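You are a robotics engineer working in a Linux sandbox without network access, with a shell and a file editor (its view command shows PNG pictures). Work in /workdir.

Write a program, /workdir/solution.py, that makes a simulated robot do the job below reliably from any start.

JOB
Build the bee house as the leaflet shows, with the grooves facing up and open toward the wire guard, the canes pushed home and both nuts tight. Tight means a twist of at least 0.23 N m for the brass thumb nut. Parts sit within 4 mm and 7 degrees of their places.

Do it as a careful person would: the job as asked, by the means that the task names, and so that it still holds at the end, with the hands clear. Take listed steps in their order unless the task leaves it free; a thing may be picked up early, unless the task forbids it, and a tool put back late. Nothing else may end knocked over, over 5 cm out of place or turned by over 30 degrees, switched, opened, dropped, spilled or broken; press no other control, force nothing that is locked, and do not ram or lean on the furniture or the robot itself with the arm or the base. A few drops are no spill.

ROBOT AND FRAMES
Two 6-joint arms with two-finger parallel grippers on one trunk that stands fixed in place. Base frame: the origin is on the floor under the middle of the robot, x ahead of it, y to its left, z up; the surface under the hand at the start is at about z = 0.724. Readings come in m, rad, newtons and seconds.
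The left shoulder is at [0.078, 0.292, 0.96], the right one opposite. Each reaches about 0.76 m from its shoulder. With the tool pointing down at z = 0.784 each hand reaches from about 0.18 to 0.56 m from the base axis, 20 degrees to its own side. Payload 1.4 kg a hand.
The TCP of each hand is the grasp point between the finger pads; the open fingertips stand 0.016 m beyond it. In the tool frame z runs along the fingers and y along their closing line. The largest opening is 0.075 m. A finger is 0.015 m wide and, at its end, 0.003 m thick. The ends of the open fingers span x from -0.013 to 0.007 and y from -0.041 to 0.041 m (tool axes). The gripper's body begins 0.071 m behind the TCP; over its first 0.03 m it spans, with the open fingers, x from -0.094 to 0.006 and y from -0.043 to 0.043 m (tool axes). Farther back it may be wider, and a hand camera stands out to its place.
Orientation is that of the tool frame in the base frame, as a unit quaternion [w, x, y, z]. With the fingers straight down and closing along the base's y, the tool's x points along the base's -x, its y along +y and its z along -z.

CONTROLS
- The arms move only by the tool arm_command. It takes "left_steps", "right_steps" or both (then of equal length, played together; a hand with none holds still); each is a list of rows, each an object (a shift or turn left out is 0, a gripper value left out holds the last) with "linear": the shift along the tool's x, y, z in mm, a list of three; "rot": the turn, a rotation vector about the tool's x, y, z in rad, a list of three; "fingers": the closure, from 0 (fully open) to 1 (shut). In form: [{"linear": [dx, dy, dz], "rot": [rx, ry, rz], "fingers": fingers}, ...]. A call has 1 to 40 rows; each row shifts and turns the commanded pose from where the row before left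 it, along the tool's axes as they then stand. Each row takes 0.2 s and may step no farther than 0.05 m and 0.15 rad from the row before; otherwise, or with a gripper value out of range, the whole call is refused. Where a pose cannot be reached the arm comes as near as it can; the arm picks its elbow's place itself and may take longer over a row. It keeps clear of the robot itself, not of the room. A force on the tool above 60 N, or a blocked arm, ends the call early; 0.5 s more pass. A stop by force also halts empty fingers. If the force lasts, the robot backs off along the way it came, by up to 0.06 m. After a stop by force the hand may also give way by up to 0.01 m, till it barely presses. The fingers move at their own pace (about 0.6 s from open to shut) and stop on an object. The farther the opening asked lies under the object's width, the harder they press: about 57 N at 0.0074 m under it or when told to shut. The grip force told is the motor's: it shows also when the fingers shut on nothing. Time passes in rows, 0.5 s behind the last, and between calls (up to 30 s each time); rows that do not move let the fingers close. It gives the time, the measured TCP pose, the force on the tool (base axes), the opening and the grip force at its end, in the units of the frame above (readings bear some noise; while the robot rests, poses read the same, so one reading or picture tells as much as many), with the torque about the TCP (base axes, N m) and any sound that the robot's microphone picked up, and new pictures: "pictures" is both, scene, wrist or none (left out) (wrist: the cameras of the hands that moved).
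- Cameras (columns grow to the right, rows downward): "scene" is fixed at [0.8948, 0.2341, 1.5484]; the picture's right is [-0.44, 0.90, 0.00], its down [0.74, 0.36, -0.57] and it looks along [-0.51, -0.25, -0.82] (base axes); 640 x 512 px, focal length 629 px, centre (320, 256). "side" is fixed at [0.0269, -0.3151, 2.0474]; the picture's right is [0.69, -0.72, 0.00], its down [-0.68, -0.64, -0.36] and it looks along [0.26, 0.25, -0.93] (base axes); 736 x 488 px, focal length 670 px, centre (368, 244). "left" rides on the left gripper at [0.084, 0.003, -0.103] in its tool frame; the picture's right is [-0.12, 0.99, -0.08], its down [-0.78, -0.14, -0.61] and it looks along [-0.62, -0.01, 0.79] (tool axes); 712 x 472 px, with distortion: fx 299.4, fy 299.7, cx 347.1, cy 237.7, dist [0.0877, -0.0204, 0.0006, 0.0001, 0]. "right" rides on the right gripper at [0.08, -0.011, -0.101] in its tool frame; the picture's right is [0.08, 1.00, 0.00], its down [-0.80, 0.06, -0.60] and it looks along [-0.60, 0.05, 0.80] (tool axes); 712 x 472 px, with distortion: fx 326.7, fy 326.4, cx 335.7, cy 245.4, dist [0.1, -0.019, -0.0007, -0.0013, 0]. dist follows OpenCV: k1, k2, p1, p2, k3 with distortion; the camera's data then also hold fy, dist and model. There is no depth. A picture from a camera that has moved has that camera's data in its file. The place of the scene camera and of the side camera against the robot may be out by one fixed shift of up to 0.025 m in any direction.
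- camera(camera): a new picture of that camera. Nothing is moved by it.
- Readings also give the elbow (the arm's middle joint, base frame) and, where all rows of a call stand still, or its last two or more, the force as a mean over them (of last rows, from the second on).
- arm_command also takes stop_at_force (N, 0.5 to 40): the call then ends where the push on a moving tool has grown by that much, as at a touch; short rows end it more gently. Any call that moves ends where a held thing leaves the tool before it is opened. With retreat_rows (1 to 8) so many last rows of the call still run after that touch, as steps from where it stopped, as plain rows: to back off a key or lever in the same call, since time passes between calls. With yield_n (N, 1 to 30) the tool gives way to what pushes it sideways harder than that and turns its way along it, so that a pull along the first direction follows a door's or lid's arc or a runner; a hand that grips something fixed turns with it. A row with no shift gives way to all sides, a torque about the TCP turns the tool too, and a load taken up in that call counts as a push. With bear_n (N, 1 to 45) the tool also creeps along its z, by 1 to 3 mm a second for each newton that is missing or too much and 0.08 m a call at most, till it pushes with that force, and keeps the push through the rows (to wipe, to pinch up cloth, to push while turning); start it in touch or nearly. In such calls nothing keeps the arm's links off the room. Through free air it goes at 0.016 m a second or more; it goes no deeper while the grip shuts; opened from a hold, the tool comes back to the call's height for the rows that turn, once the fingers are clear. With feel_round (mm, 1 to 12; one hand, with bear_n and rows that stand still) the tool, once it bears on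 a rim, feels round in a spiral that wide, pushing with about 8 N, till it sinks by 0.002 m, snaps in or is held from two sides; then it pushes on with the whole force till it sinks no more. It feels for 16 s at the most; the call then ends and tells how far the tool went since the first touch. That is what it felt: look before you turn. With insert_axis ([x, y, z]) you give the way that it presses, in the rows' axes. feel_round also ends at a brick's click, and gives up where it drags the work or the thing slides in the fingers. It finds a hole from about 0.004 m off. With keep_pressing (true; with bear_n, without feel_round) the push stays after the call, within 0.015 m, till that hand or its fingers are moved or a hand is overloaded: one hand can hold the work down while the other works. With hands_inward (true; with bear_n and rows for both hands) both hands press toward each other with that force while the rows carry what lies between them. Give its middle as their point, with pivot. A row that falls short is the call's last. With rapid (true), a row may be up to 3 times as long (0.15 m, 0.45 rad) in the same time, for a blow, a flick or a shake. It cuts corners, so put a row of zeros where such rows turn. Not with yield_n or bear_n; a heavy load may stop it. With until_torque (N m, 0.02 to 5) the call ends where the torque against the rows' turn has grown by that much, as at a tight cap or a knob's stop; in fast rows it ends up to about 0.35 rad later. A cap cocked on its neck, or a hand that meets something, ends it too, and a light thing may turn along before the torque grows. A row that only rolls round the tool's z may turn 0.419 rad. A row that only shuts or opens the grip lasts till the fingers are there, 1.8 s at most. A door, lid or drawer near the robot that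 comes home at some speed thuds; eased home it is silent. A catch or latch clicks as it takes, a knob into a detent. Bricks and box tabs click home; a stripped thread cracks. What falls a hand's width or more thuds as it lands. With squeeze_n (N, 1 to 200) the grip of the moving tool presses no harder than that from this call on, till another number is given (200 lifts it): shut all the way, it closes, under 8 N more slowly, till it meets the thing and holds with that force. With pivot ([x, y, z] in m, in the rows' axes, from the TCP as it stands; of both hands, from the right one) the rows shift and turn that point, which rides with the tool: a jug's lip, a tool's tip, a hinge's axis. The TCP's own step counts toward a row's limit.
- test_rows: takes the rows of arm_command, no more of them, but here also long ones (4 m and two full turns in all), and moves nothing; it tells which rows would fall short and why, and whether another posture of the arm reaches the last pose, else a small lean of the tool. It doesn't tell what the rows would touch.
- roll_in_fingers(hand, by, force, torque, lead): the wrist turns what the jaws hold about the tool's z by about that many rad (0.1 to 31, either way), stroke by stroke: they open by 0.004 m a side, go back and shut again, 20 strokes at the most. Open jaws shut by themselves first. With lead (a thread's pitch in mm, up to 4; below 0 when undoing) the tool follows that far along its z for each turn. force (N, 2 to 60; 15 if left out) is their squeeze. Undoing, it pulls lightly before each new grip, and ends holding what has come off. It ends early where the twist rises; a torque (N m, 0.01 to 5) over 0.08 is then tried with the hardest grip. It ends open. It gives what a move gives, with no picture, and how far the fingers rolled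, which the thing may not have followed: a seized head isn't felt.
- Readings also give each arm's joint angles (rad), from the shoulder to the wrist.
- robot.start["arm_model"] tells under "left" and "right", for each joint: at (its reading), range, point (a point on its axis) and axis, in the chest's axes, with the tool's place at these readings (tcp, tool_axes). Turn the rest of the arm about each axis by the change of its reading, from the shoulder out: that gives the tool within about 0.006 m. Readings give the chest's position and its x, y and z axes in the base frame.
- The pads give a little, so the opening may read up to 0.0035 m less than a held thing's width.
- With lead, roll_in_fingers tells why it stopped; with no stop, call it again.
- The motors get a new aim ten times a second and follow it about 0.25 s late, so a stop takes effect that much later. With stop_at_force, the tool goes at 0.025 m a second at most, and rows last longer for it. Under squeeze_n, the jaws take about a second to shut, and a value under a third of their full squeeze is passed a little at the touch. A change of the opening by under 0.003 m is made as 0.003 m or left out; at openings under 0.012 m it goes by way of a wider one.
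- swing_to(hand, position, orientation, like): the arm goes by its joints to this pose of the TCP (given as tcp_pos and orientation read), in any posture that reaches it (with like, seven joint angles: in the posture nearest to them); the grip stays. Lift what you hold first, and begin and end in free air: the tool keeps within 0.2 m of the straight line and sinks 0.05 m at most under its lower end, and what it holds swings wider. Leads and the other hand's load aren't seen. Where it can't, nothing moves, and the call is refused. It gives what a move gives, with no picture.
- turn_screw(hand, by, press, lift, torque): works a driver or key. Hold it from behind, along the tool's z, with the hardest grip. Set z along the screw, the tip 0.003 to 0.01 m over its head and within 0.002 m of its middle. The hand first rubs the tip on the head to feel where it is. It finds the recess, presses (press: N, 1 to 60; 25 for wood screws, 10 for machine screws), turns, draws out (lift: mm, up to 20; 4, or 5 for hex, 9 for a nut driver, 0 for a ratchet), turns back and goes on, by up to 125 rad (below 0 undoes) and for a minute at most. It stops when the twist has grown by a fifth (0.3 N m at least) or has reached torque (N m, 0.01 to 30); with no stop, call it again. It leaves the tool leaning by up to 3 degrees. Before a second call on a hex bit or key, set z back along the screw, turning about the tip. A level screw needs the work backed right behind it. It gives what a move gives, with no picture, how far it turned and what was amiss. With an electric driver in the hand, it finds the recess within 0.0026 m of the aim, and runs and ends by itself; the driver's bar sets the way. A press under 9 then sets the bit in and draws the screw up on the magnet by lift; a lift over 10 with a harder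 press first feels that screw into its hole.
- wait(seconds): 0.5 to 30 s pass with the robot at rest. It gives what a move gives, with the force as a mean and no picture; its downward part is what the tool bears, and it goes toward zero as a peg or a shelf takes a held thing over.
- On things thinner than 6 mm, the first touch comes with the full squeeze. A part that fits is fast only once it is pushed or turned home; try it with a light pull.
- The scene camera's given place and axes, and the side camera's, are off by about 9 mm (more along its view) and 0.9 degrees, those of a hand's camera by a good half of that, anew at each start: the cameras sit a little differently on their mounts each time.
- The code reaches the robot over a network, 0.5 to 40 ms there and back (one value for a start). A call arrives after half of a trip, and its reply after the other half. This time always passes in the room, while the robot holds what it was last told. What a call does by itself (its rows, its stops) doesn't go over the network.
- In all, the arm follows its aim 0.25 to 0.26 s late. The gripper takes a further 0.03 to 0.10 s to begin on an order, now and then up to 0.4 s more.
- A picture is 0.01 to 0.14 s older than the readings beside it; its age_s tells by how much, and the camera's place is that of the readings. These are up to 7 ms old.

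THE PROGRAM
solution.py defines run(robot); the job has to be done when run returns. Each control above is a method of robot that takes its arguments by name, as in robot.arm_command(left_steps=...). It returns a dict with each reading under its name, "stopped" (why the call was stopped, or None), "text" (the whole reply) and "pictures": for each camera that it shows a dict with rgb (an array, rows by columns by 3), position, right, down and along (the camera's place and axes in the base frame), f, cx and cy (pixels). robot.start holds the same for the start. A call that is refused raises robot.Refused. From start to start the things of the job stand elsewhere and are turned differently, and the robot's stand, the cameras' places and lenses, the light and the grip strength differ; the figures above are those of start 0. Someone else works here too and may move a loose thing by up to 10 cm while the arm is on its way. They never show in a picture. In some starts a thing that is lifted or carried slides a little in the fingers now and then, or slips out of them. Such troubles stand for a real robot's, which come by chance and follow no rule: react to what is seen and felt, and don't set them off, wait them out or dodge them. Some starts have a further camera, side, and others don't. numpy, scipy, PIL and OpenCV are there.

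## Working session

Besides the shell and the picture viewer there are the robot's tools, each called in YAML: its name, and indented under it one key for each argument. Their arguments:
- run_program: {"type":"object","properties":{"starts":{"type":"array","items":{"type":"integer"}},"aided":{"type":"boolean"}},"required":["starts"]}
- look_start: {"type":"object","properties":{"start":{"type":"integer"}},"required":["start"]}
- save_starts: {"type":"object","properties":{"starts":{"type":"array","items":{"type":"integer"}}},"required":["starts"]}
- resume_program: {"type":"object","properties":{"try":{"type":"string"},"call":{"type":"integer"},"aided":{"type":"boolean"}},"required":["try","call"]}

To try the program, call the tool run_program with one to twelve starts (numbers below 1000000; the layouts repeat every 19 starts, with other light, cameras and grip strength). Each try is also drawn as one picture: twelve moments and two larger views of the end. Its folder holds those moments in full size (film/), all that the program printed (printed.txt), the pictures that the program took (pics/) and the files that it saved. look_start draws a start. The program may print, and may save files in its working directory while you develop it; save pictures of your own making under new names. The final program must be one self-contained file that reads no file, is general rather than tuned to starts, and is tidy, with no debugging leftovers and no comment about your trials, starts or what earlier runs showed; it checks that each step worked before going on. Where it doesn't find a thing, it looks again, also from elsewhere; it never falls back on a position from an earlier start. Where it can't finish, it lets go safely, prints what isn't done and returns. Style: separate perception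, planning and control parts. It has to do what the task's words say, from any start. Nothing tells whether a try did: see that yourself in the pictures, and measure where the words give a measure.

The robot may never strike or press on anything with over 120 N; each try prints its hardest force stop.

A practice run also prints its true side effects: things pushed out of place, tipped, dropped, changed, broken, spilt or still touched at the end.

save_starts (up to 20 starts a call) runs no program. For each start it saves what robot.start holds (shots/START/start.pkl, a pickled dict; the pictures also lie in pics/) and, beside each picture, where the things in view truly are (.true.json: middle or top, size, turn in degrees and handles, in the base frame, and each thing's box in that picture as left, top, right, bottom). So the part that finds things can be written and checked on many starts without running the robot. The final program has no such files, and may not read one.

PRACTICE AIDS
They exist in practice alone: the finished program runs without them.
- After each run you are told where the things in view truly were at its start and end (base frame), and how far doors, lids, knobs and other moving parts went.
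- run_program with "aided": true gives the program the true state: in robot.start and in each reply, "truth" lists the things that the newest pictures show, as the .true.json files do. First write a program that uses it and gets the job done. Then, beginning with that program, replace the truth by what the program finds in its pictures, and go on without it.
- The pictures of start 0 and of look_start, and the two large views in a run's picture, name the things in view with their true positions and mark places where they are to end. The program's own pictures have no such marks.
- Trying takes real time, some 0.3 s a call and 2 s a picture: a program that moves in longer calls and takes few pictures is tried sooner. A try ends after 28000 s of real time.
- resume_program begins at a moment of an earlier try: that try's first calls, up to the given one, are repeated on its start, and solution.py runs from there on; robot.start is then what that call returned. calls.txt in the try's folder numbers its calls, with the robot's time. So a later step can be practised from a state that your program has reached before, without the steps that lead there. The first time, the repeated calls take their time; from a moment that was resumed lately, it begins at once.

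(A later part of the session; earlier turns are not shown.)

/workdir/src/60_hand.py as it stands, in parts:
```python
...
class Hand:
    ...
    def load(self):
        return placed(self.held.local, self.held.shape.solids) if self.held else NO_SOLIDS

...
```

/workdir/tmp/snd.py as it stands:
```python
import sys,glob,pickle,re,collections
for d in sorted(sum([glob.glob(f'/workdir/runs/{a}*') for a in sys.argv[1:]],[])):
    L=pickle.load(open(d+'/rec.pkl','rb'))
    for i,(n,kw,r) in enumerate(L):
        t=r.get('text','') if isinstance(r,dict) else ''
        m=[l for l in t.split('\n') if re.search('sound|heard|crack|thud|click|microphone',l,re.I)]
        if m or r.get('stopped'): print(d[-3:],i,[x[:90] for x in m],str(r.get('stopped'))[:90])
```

View /workdir/tmp/a.png

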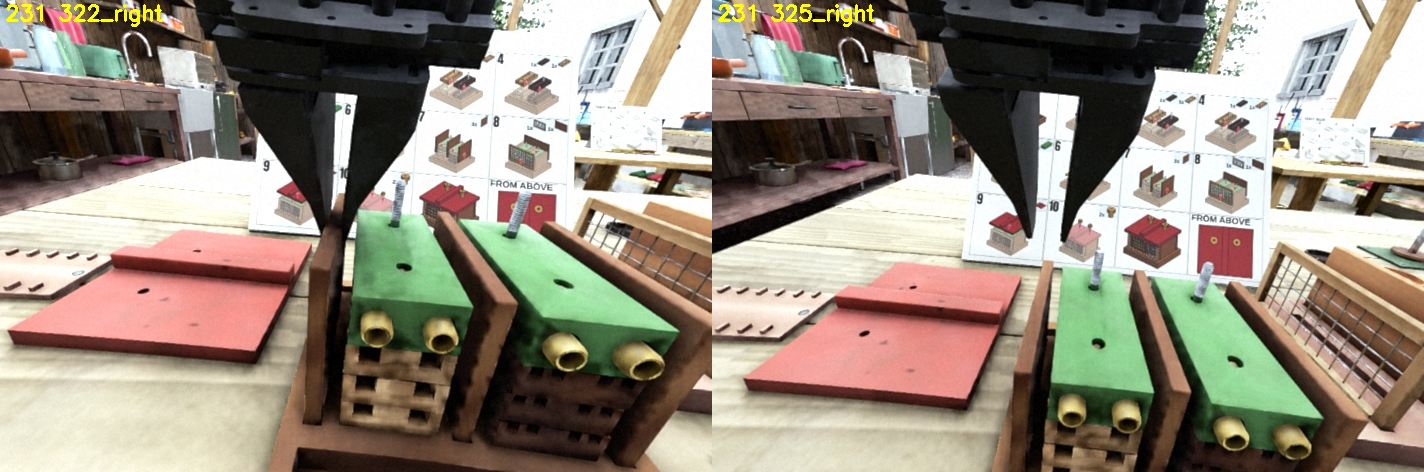

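View /workdir/tmp/b.png

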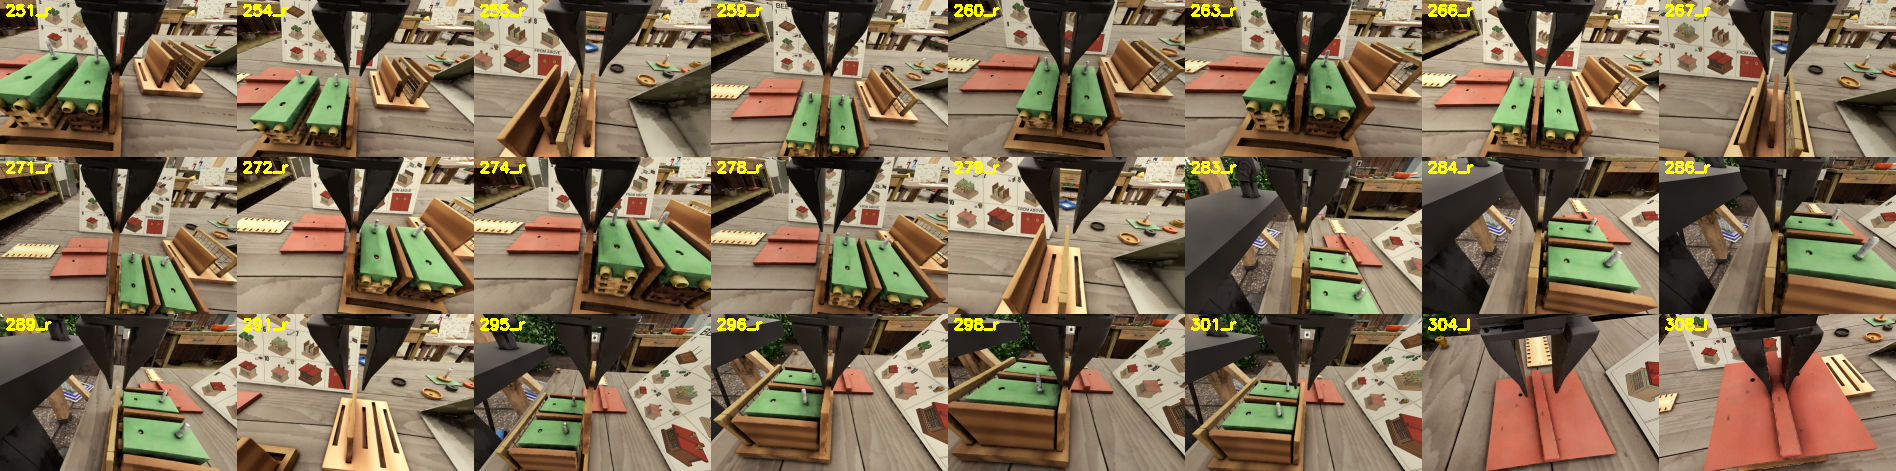

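```bash
cd /workdir && cmp solution.py runs/084_start231/solution.py && python3 - <<'P'
import cv2,glob,numpy as np,os,json
def green(im):
    h=cv2.cvtColor(im,cv2.COLOR_BGR2HSV);return ((h[...,0]>40)&(h[...,0]<80)&(h[...,1]>80)&(h[...,2]>90)).mean()
ims=[]
for s,names in ((231,['322_right','325_right']),):
    for n in names:
        im=cv2.imread(f'runs/084_start{s}/pics/{n}.png')[::-1,::-1].copy();cv2.putText(im,f'{s} {n}',(5,20),0,.7,(0,255,255),2);ims.append(im)
cv2.imwrite('tmp/a.png',np.hstack(ims))
fs=sorted(glob.glob('runs/084_start227/pics/*.png'));ims=[]
for f in fs[88:112]:
    im=cv2.resize(cv2.imread(f)[::-1,::-1],(237,157),interpolation=cv2.INTER_AREA)
    cv2.putText(im,os.path.basename(f)[:5],(5,15),0,.5,(0,255,255),2);ims.append(im)
cv2.imwrite('tmp/b.png',np.vstack([np.hstack(ims[i:i+8]) for i in range(0,24,8)]))
P
cat runs/084_start231/pics/322_right.json | head -c 700; echo; python3 tmp/snd.py 083 | head -20
```

```text
{"position": [0.2574, 0.0475, 0.8897], "right": [-0.0023, 0.9947, -0.1023], "down": [0.3853, 0.0953, 0.9179], "along": [0.9228, -0.0374, -0.3834], "f": 286.1, "cx": 353.6, "cy": 234.6, "fy": 286.5, "dist": [0.0886, -0.0118, -0.002, -0.0012, 0], "model": "radial", "age_s": 0.043}
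216 73 [] stopped in row 5 (left hand): the held thing left the tool; the commanded pose is now the 
216 253 [] stopped in row 5 (right hand): the held thing left the tool; the commanded pose is now the
216 262 [] stopped in row 6 (right hand): the held thing left the tool; the commanded pose is now the
218 69 [] stopped in row 11 (right hand): the held thing left the tool; the commanded pose is now th
219 14 [] stopped in row 11 (right hand): the held thing left the tool; the commanded pose is now th
219 344 [] stopped in row 9 (left hand): the held thing left the tool; the commanded pose is now the 
221 92 [] stopped in row 6 (left hand): the held thing left the tool; the commanded pose is now the 
221 256 [] stopped in row 6 (right hand): the held thing left the tool; the commanded pose is now the
223 283 [] stopped in row 5 (left hand): the held thing left the tool; the commanded pose is now the 
```

View /workdir/tmp/a.png

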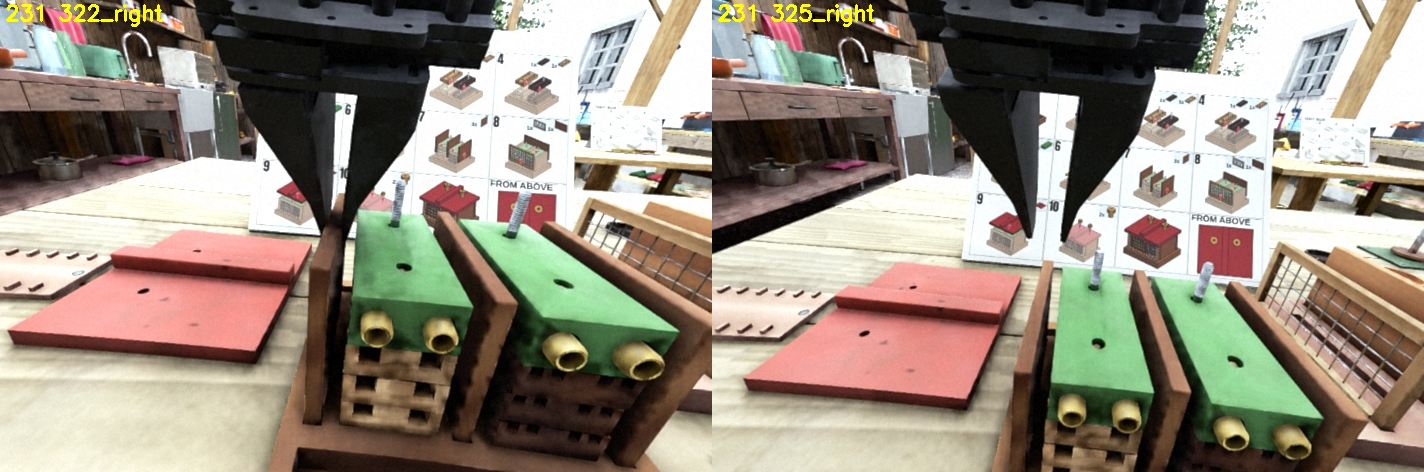

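View /workdir/tmp/b.png

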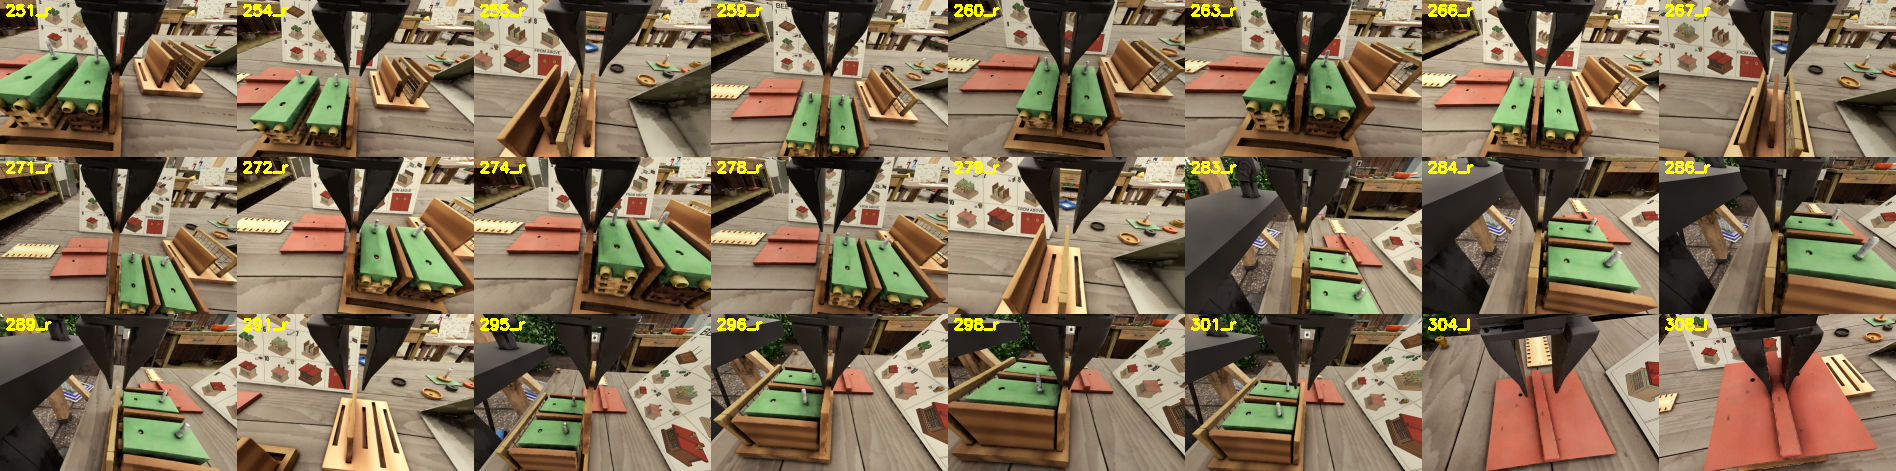

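```bash
cd /workdir && cat > tmp/seq.py <<'P'
import glob,numpy as np,os,json,sys
fl={225:(.374,-.073),226:(.378,-.027),227:(.373,-.011),228:(.386,-.025),229:(.379,-.022),230:(.383,-.003),231:(.376,-.019),232:(.345,-.024),233:(.373,-.011),234:(.368,-.002)}
for s,p in fl.items():
    out=[];run=0
    for f in sorted(glob.glob(f'runs/084_start{s}/pics/*.json')):
        b=os.path.basename(f)
        if 'scene' in b or 'side' in b or b.startswith('000'): continue
        j=json.load(open(f));q=np.array(j['position'])+.14*np.array(j['along'])
        if np.hypot(*(q[:2]-p))<.085: run+=1
        else:
            if run: out.append(f'({run})');run=0
            out.append(f'{int(b[:3])}{b[4]}')
    print(s,' '.join(out),f'({run})')
P
python3 tmp/seq.py
```

```text
225 1l 1r 2l 2r 4l 4r 5l 5r 7l 7r 8l (1) 10l (1) 11l 11r 15l (2) 31l 37l 41l 44r (2) 61l (2) 76l (2) 92r 96r 99r (1) 105l (2) 120r 123r 124r 128r 129r (2) 142r 146r 147r 150r 151r 155r (2) 165l 168l 170l 174l 175l 178l (2) 190r 204r 205l 211l 213l (1) 218r (2) 222l 227l 229l (1) 235r (2) 238l 244l 246l (1) 251r (2) 255l 260l 262l (1) 268r (4) 282r (4) 294r (4) 305r (4) 317r (4) 329r (4) 340r (1) 346l (1) 348l (1) 353l (1) 362l 363l (1) 370r (1) 372r (1) 377r (1) 389r 390l 395l 398l 400r (1) 407l (1) 409l (1) 414l (1) 420l (28)
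226 1l 1r 2l 2r 4l 4r 5l 5r 7l 7r 8l (1) 10l (1) 11l 11r 13r 19r 28r 29l 31l 32l 33l 35l 42l 46l (1) 54r 63r 64r 69r 77r 78l 85l 88l 89l 94l 102l 103r (3) 118r 126r 130l (3) 146r 153r 155r 156r 159r 162r 169r 170r 174r 176r 179r 180r 184r 185r 192r (2) 204l 209l (2) 216l (2) 219l 223l (5) 233l 238l (5) 249l 254l 256l (1) 262r (4) 274r (4) 286r (4) 297r (4) 309r (4) 321r (4) 333l (1) 339r (1) 341r (1) 346r (1) 352r 353l (1) 359r (1) 361r (1) 367r 368l (1) 375r (1) 378r (1) 383r (1) 389r (27)
227 1l 1r 2l 2r 4l 4r 5l 5r 7l 7r 8l (1) 10l 10r 11l 11r 13r 18r 27r 29r 34r 43r 45l 52l 60l 62l 67l 71l 73r 78r 86r 88r 92r 100r 103l 108l 111l 114r 118r 126r (2) 132r 140r 141r 144r 147r 152r 159r 160r (1) 169l 175l (5) 187l 192l 194l (1) 200r (2) 203l 209l (5) 219l 223l (7) 242r (4) 255r (4) 267r (4) 279r (4) 291r (4) 304l (1) 309r (1) 311r (1) 317r 318l (1) 325r (1) 327r (1) 333r 334l (1) 340r (1) 342r (1) 348r (28)
228 1l 1r 2l 2r 4l 4r 5l 5r 7l 7r 8l (1) 10l 10r 11l 11r 13r 19r 28r 30r 35r 44r 47r 54r 58r 70r 72l 78l 82l 84r 89r 97r 99r 103r 107r 110r 114r 122r 123r 127r 128r 133r 140r 142r 145r 146r 154r 155r 158r (4) 169r 176r 177r (1) 186l 192l 194l (1) 199l (2) 202l 206l (2) 213l (2) 217l 221l 223l (4) 232l 238l 240l 243l (5) 258r (4) 270r (4) 281r (4) 293r (4) 305r (7) 321l 325l 328l 329l (1) 335r (1) 337r (1) 343r 344l (1) 351r (1) 353r (1) 358r (1) 370r 371l (1) 378r (1) 380r (1) 386r (27)
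229 1l 1r 2l 2r 4l 4r 5l 5r 7l 7r 8l (1) 10l (1) 11l 11r 13l 19l 28l 29l 34l 38l 41r 46r 55r 56l 61l 65l 68r 69r 70l (1) 73l 79l 87l 89r 95r 98r 101l 105l 113l 114r 120r 124r 126l 131l 139l 140r 144r 148r 150r 156r 164r (2) 169r 177r 178r 181r 182r 190r 191r (1) 201l 206l 209l 211r 212l 214l 216r 218l 219r 221l 222r (1) 226r 227l (2) 231l 235l 237l (1) 243l (2) 246l 250l 253l (1) 258r (2) 261l 267l 269l (1) 275r (4) 288r (4) 301r (4) 312r (4) 324r (7) 339r (4) 350r (1) 356l (1) 358l (1) 364l 365l (1) 372r (1) 374r (1) 380r 381l (5) 408l (33)
230 1l 1r 2l 2r 4l 4r 5l 5r 7l 7r 8l (1) 10l 10r 11l 11r 15l 20l 29l 31l 36l 45l 49r 54r 58r 61l 66l 74l 76l (2) 87r 92r 100r 101r 106r 110r 112l 117l 125l 126r 132r 135r 137r 141r 149r 150l 154l 156l 164l (2) 170r 178r 179r (1) 188l 194l (2) 201l (2) 204l 209l (2) 215l (2) 219l 223l 225l (1) 231r (2) 234l 240l 242l (1) 248r (4) 260r (4) 272r (4) 283r 288r 289r 291r 294r 295r (11) 319r (4) 331l (1) 337r (1) 339r (1) 345r 346l (1) 352r (1) 354r (1) 360r 361l (1) 367r (1) 370r (1) 376r (27)
231 1l 1r 2l 2r 4l 4r 5l 5r 7l 7r 8l (1) 10l 10r 11l 11r 15l 20l (2) 31l 40l 42l 47l 51l 54r 59r 68r 69r (3) 85l 93l 95r (3) 110r 118r 119r 124r 127r 129r 133r 141r 142r 146r (3) 157l 162l 169l 170r 174r 176r 184r 185l 188l 189l 193l 194l 197l 199l 207l 209r 217r 218l 224l 226l (4) 234l 238l 240l (4) 248l 252l 255l (4) 263l 269l 271l (6) 291r (4) 303r (4) 314r (4) 326r (4) 338r 342r (3) 349l (1) 356r (1) 358r (1) 364r 365l (1) 370r (1) 373r (1) 379r 380l (1) 385r (1) 387r (1) 392r (1) 398r (27)
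232 1l 1r 2l 2r 4l 4r 5l 5r 7l (1) 8l (1) 10l (1) 11l 11r 13r 18r 27r 29r 34r 43r 44r 49r 58r (1) 64r 73r 75r 80r 88r 90r (3) 105r 113r (2) 116l (3) 124r 132r 134r 138r 139r 147r 148r 160r 163r 175r 177l 182l (5) 193l 199l (2) 207r (2) 210l 216l 218l 222l 224r 225r 226r 227l 233l 235l 238l 241r 242r 243r 244r (3) 266r (4) 278r (4) 289r (4) 301r 302r (4) 314r (7) 329r (1) 334l (1) 336l (1) 342l 345l (1) 350r (1) 352r (1) 358r 359l 364l 367l 369r (1) 374l (1) 376l (1) 382l (1) 388l (29)
233 1l 1r 2l 2r 4l 4r 5l 5r 7l 7r 8l (1) 10l 10r 11l 11r 13r (2) 29r 31r 32r 34r 35r 40r 49r (3) 67r 73r 81r 84l 89l 91l 93l 94l 99l 103l 104l (2) 118l 123l 126l 129l 133l (1) 143r (3) 156l 160l 161l 164l 165l 169l 171l (1) 180l 185l 188l 190r (1) 201l 206l 208l (1) 213l (2) 216l 220l 223l (1) 227l (2) 230l 235l 237l (1) 242r (2) 246l 251l 253l (1) 259r (4) 264r (4) 277r (4) 290r (7) 305r (7) 321r (7) 336r (4) 348l (1) 355r (1) 357r (1) 362r (1) 368r 369l (1) 375r (1) 378r (1) 384r 385l (1) 390r (1) 392r (1) 397r (1) 403r (27)
234 1l 1r 2l 2r 4l 4r 5l 5r 7l 7r 8l (1) 10l 10r 11l 11r (1) 20l 29l (1) 37r 46r 49l 54l 63l 64r 70r 79r 80r 85r 89r 92l 96l 101l 109l 110l (4) 128l (2) 135r 143r 144l 147l (4) 159l 167l 168l 171l (4) 184r 192r 194l (1) 202l 206l 209l (1) 213l (2) 217l 221l (2) 228l (2) 231l 237l 239l (1) 244r (2) 248l 249l 250l 251l 252l 258l (2) 264l (4) 276r (4) 289r (4) 300r (4) 312r (4) 324r (7) 340l (1) 345r (1) 347r (1) 352r (1) 361r 362l (1) 369r (1) 371r (1) 377r 378l (1) 383r (1) 385r (1) 392r (34)
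```

```bash
cd /workdir && python3 - <<'P'
import cv2,glob,numpy as np,os
def row(s,a,b):
    fs=[f for f in sorted(glob.glob(f'runs/084_start{s}/pics/*.png')) if a<=int(os.path.basename(f)[:3])<=b and 'sc' not in os.path.basename(f) and 'si' not in os.path.basename(f)][:8]
    ims=[]
    for f in fs:
        im=cv2.resize(cv2.imread(f)[::-1,::-1],(240,159),interpolation=cv2.INTER_AREA)
        cv2.putText(im,f'{s} '+os.path.basename(f)[:5],(5,15),0,.5,(0,255,255),2);ims.append(im)
    return np.hstack(ims+[np.zeros((159,240,3),np.uint8)]*(8-len(ims)))
A=[(225,120,141),(225,142,164),(225,165,189),(225,389,408),(226,29,54),(226,78,103),(226,146,170),(226,170,203),(228,232,256),(228,321,337)]
B=[(229,201,219),(229,381,408),(230,283,300),(231,185,209),(232,210,227),(232,227,244),(232,359,376),(233,84,104),(233,118,143),(233,156,180)]
cv2.imwrite('tmp/a.png',np.vstack([row(*r) for r in A]));cv2.imwrite('tmp/b.png',np.vstack([row(*r) for r in B]))
P
```

```text
(no output)
```

View /workdir/tmp/a.png

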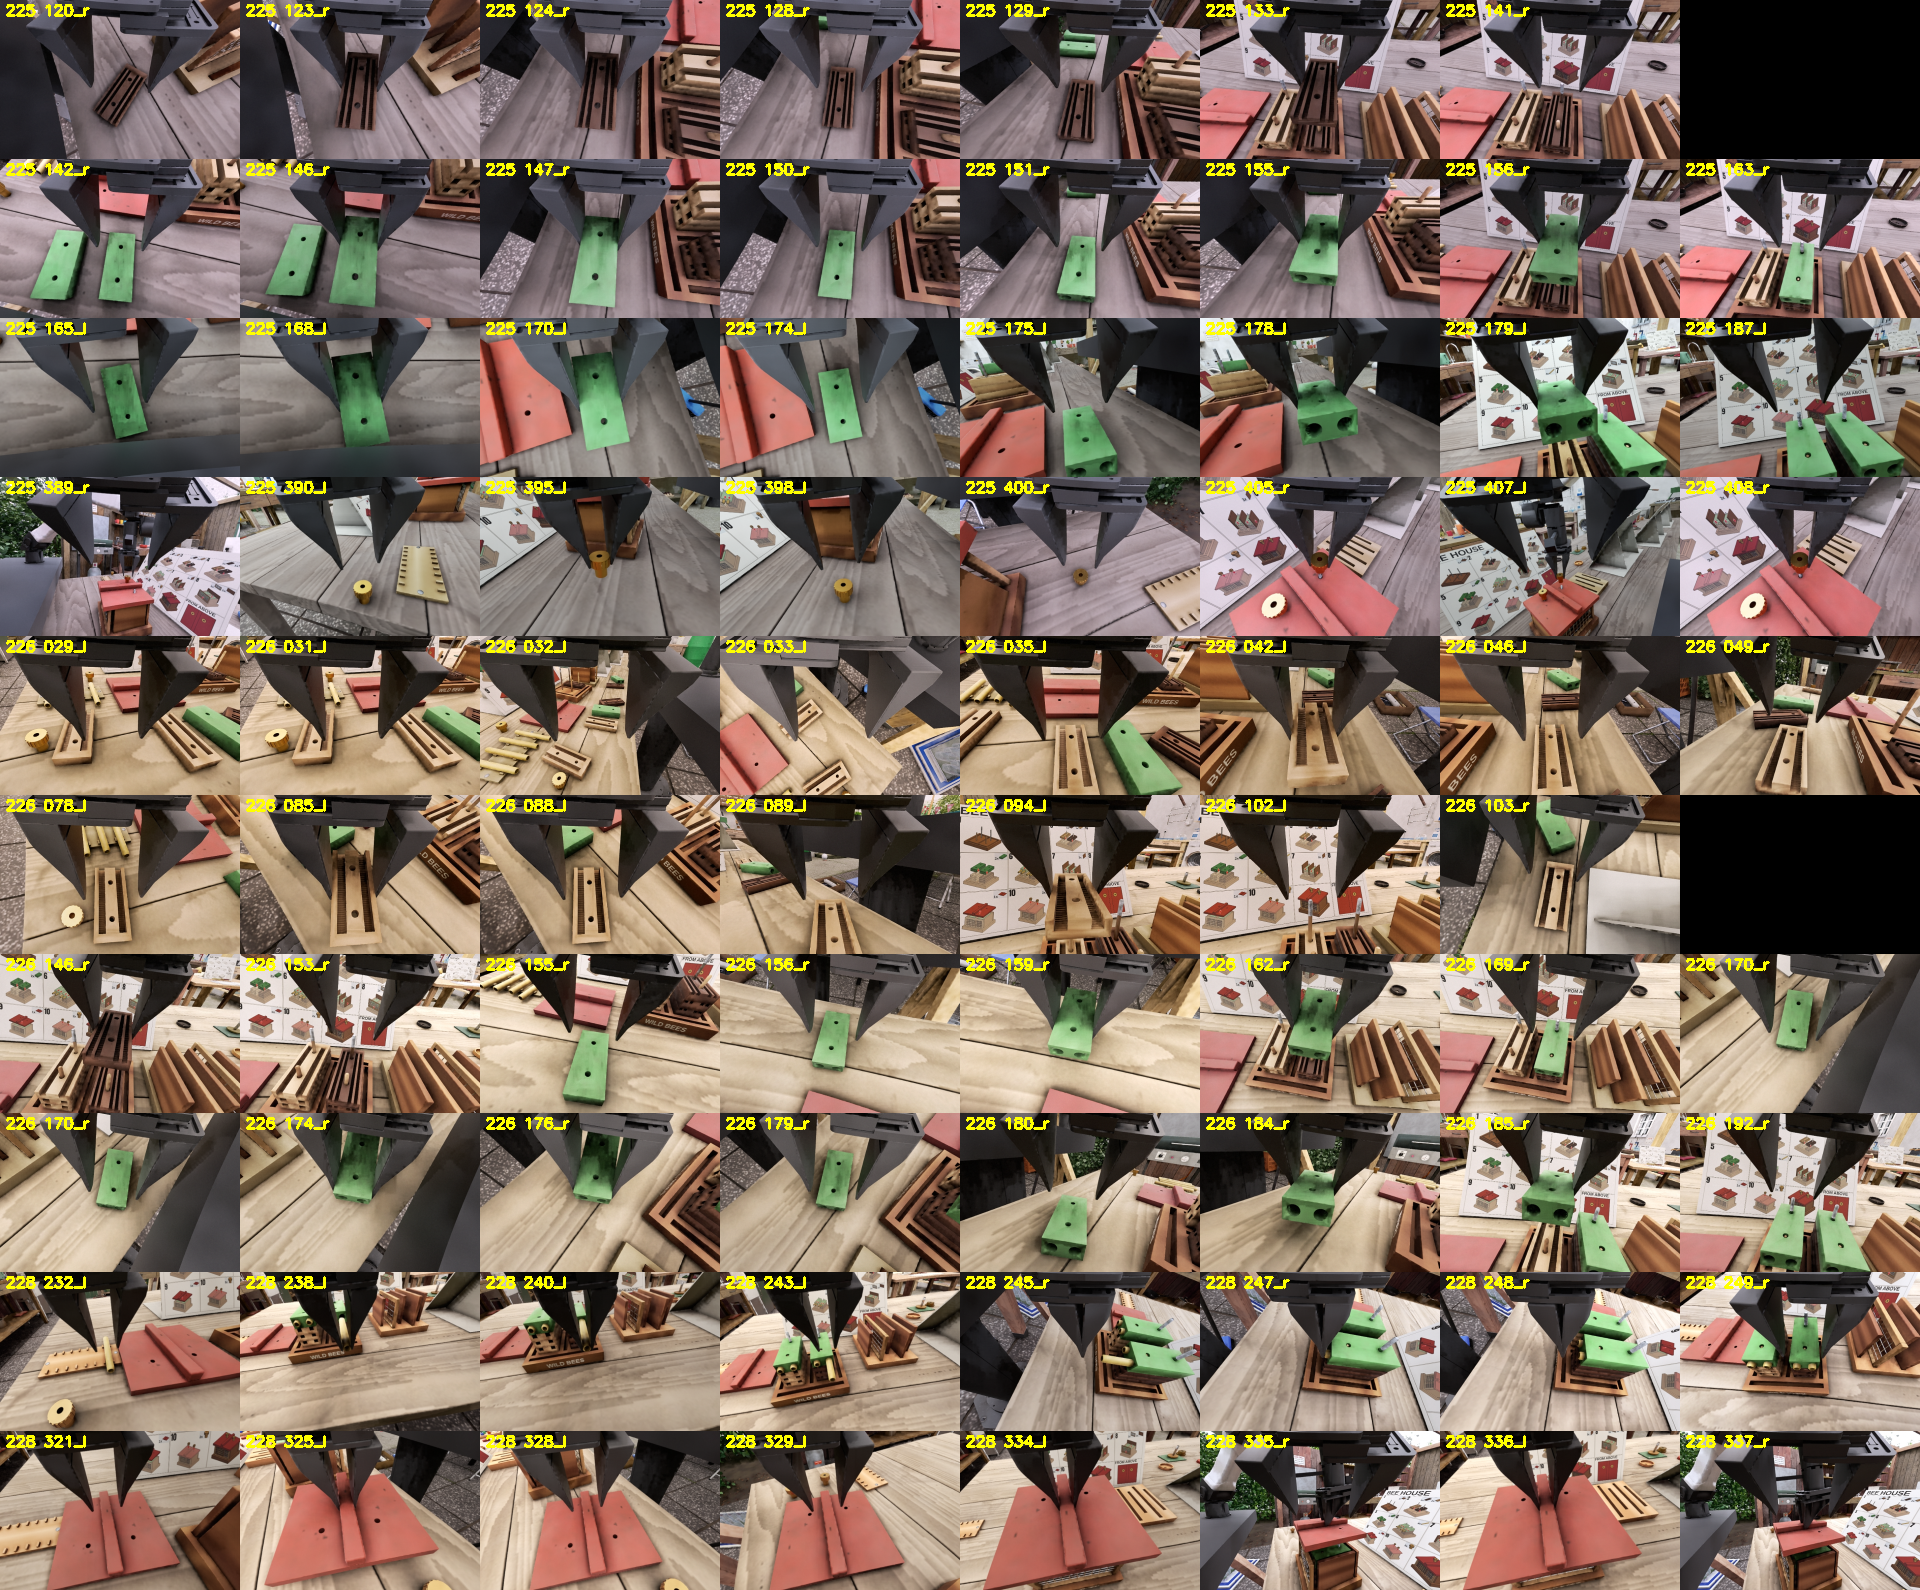

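View /workdir/tmp/b.png

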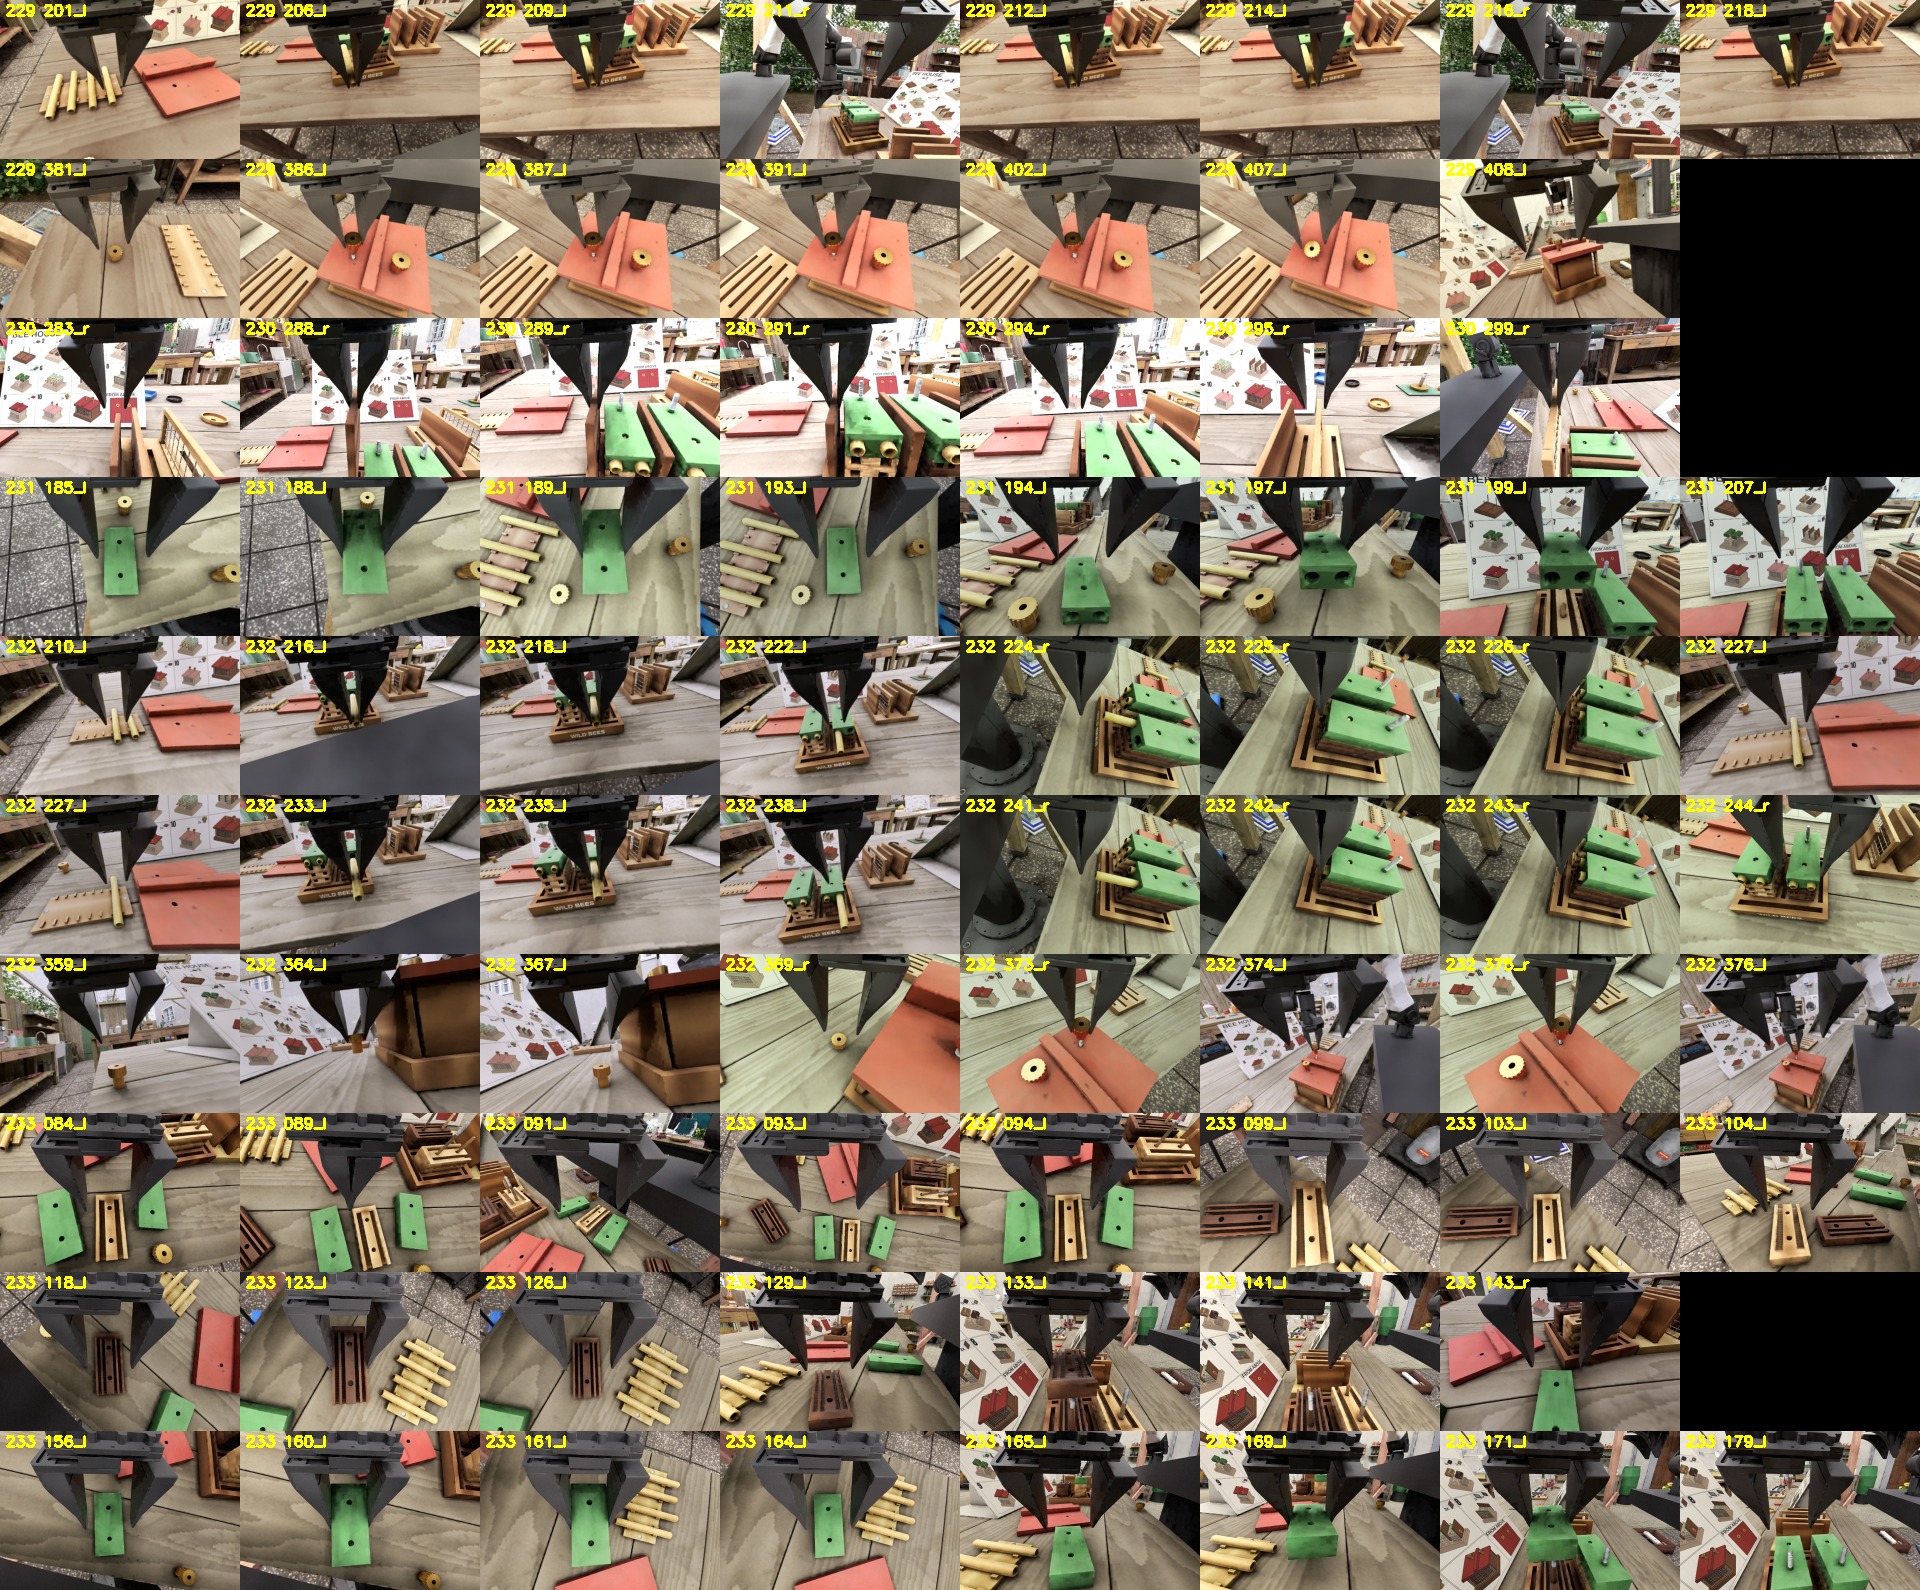

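```bash
cd /workdir && python3 - <<'P'
import cv2,glob,numpy as np,os
def row(s,a,b,n=6):
    fs=[f for f in sorted(glob.glob(f'runs/084_start{s}/pics/*.png')) if a<=int(os.path.basename(f)[:3])<=b and 'sc' not in os.path.basename(f) and 'si' not in os.path.basename(f)][:n]
    ims=[]
    for f in fs:
        im=cv2.resize(cv2.imread(f)[::-1,::-1],(320,212),interpolation=cv2.INTER_AREA)
        cv2.putText(im,f'{s} '+os.path.basename(f)[:5],(5,15),0,.5,(0,255,255),2);ims.append(im)
    return np.hstack(ims+[np.zeros((212,320,3),np.uint8)]*(n-len(ims)))
cv2.imwrite('tmp/a.png',np.vstack([row(*r) for r in [(233,29,50),(234,248,262),(229,65,88),(233,259,276)]]))
P
python3 tmp/lint.py; cmp solution.py bak/solution_final_1410.py && echo same
```

```text
nodoc floor_shape 12
nodoc layer_shape 13
nodoc nut_shape 10
lines>120 0 max 120
['# Geometry: poses and the kinematics of the arms', '# The errors, six of each: joint offsets, joint sag per N m, twist of the shoulder, twist of the camera.', '# Shapes: the parts of the kit and the gripper', "ENDS = [1, 2]  # the resting poses in which a shape's x points up or down", 'self.luck = luck  # the share of its edges that a picture may confirm by chance', '# The measures of the house, in the frame of its floor.', '# Perception: pictures, edge fitting and searching', "# Perception: calibration of both arms from the room's texture", '# Perception: the things on the table', '# How far a thing may be from where it is thought to be (mm and degrees, in its own frame).', "# Planning: the leaflet's steps, grasps and free paths", '# Where the house should stand (x, y, yaw) so that the hands reach it from the step with this part on.', '# Control: the hands', '# Control: the job', '# The tool poses (x, y, z, yaw, tilt) from which the hands first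 look over the table.', 'PATIENCE = 7  # setbacks that one step may have', 'FREE_TURNS = 4.5  # turns that a nut surely runs before it meets the roof', 'TIGHT = 0.36  # N m as the wrist reads it, with room for the friction of its joint']
same
```

View /workdir/tmp/a.png

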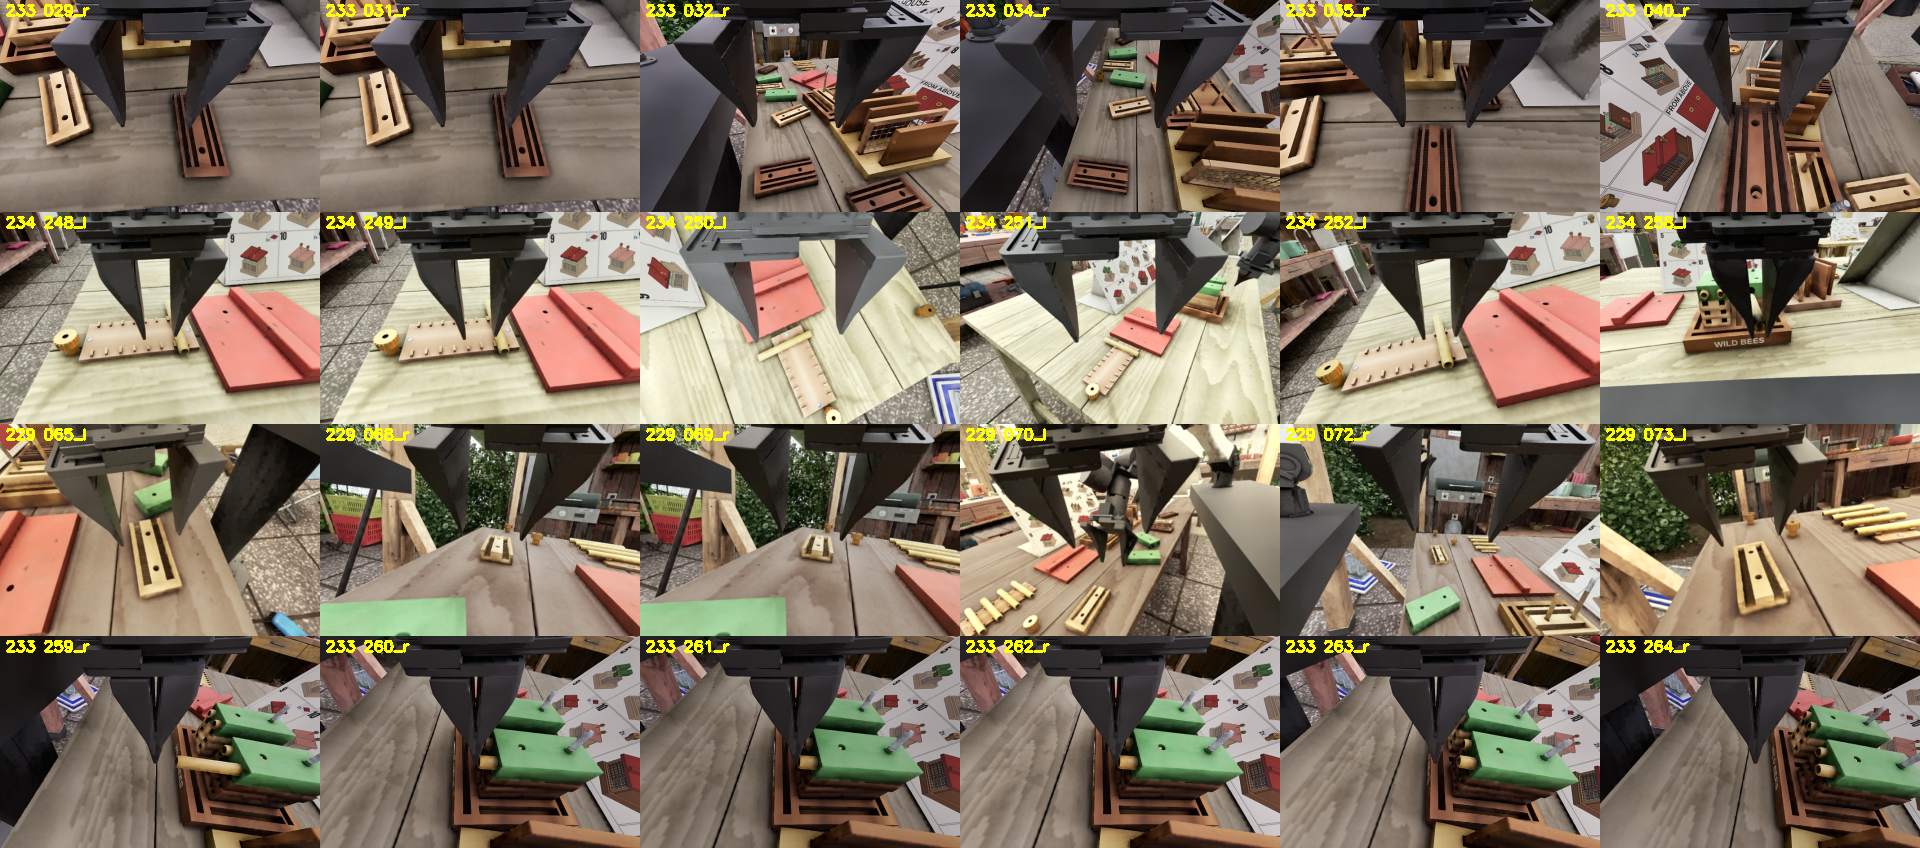

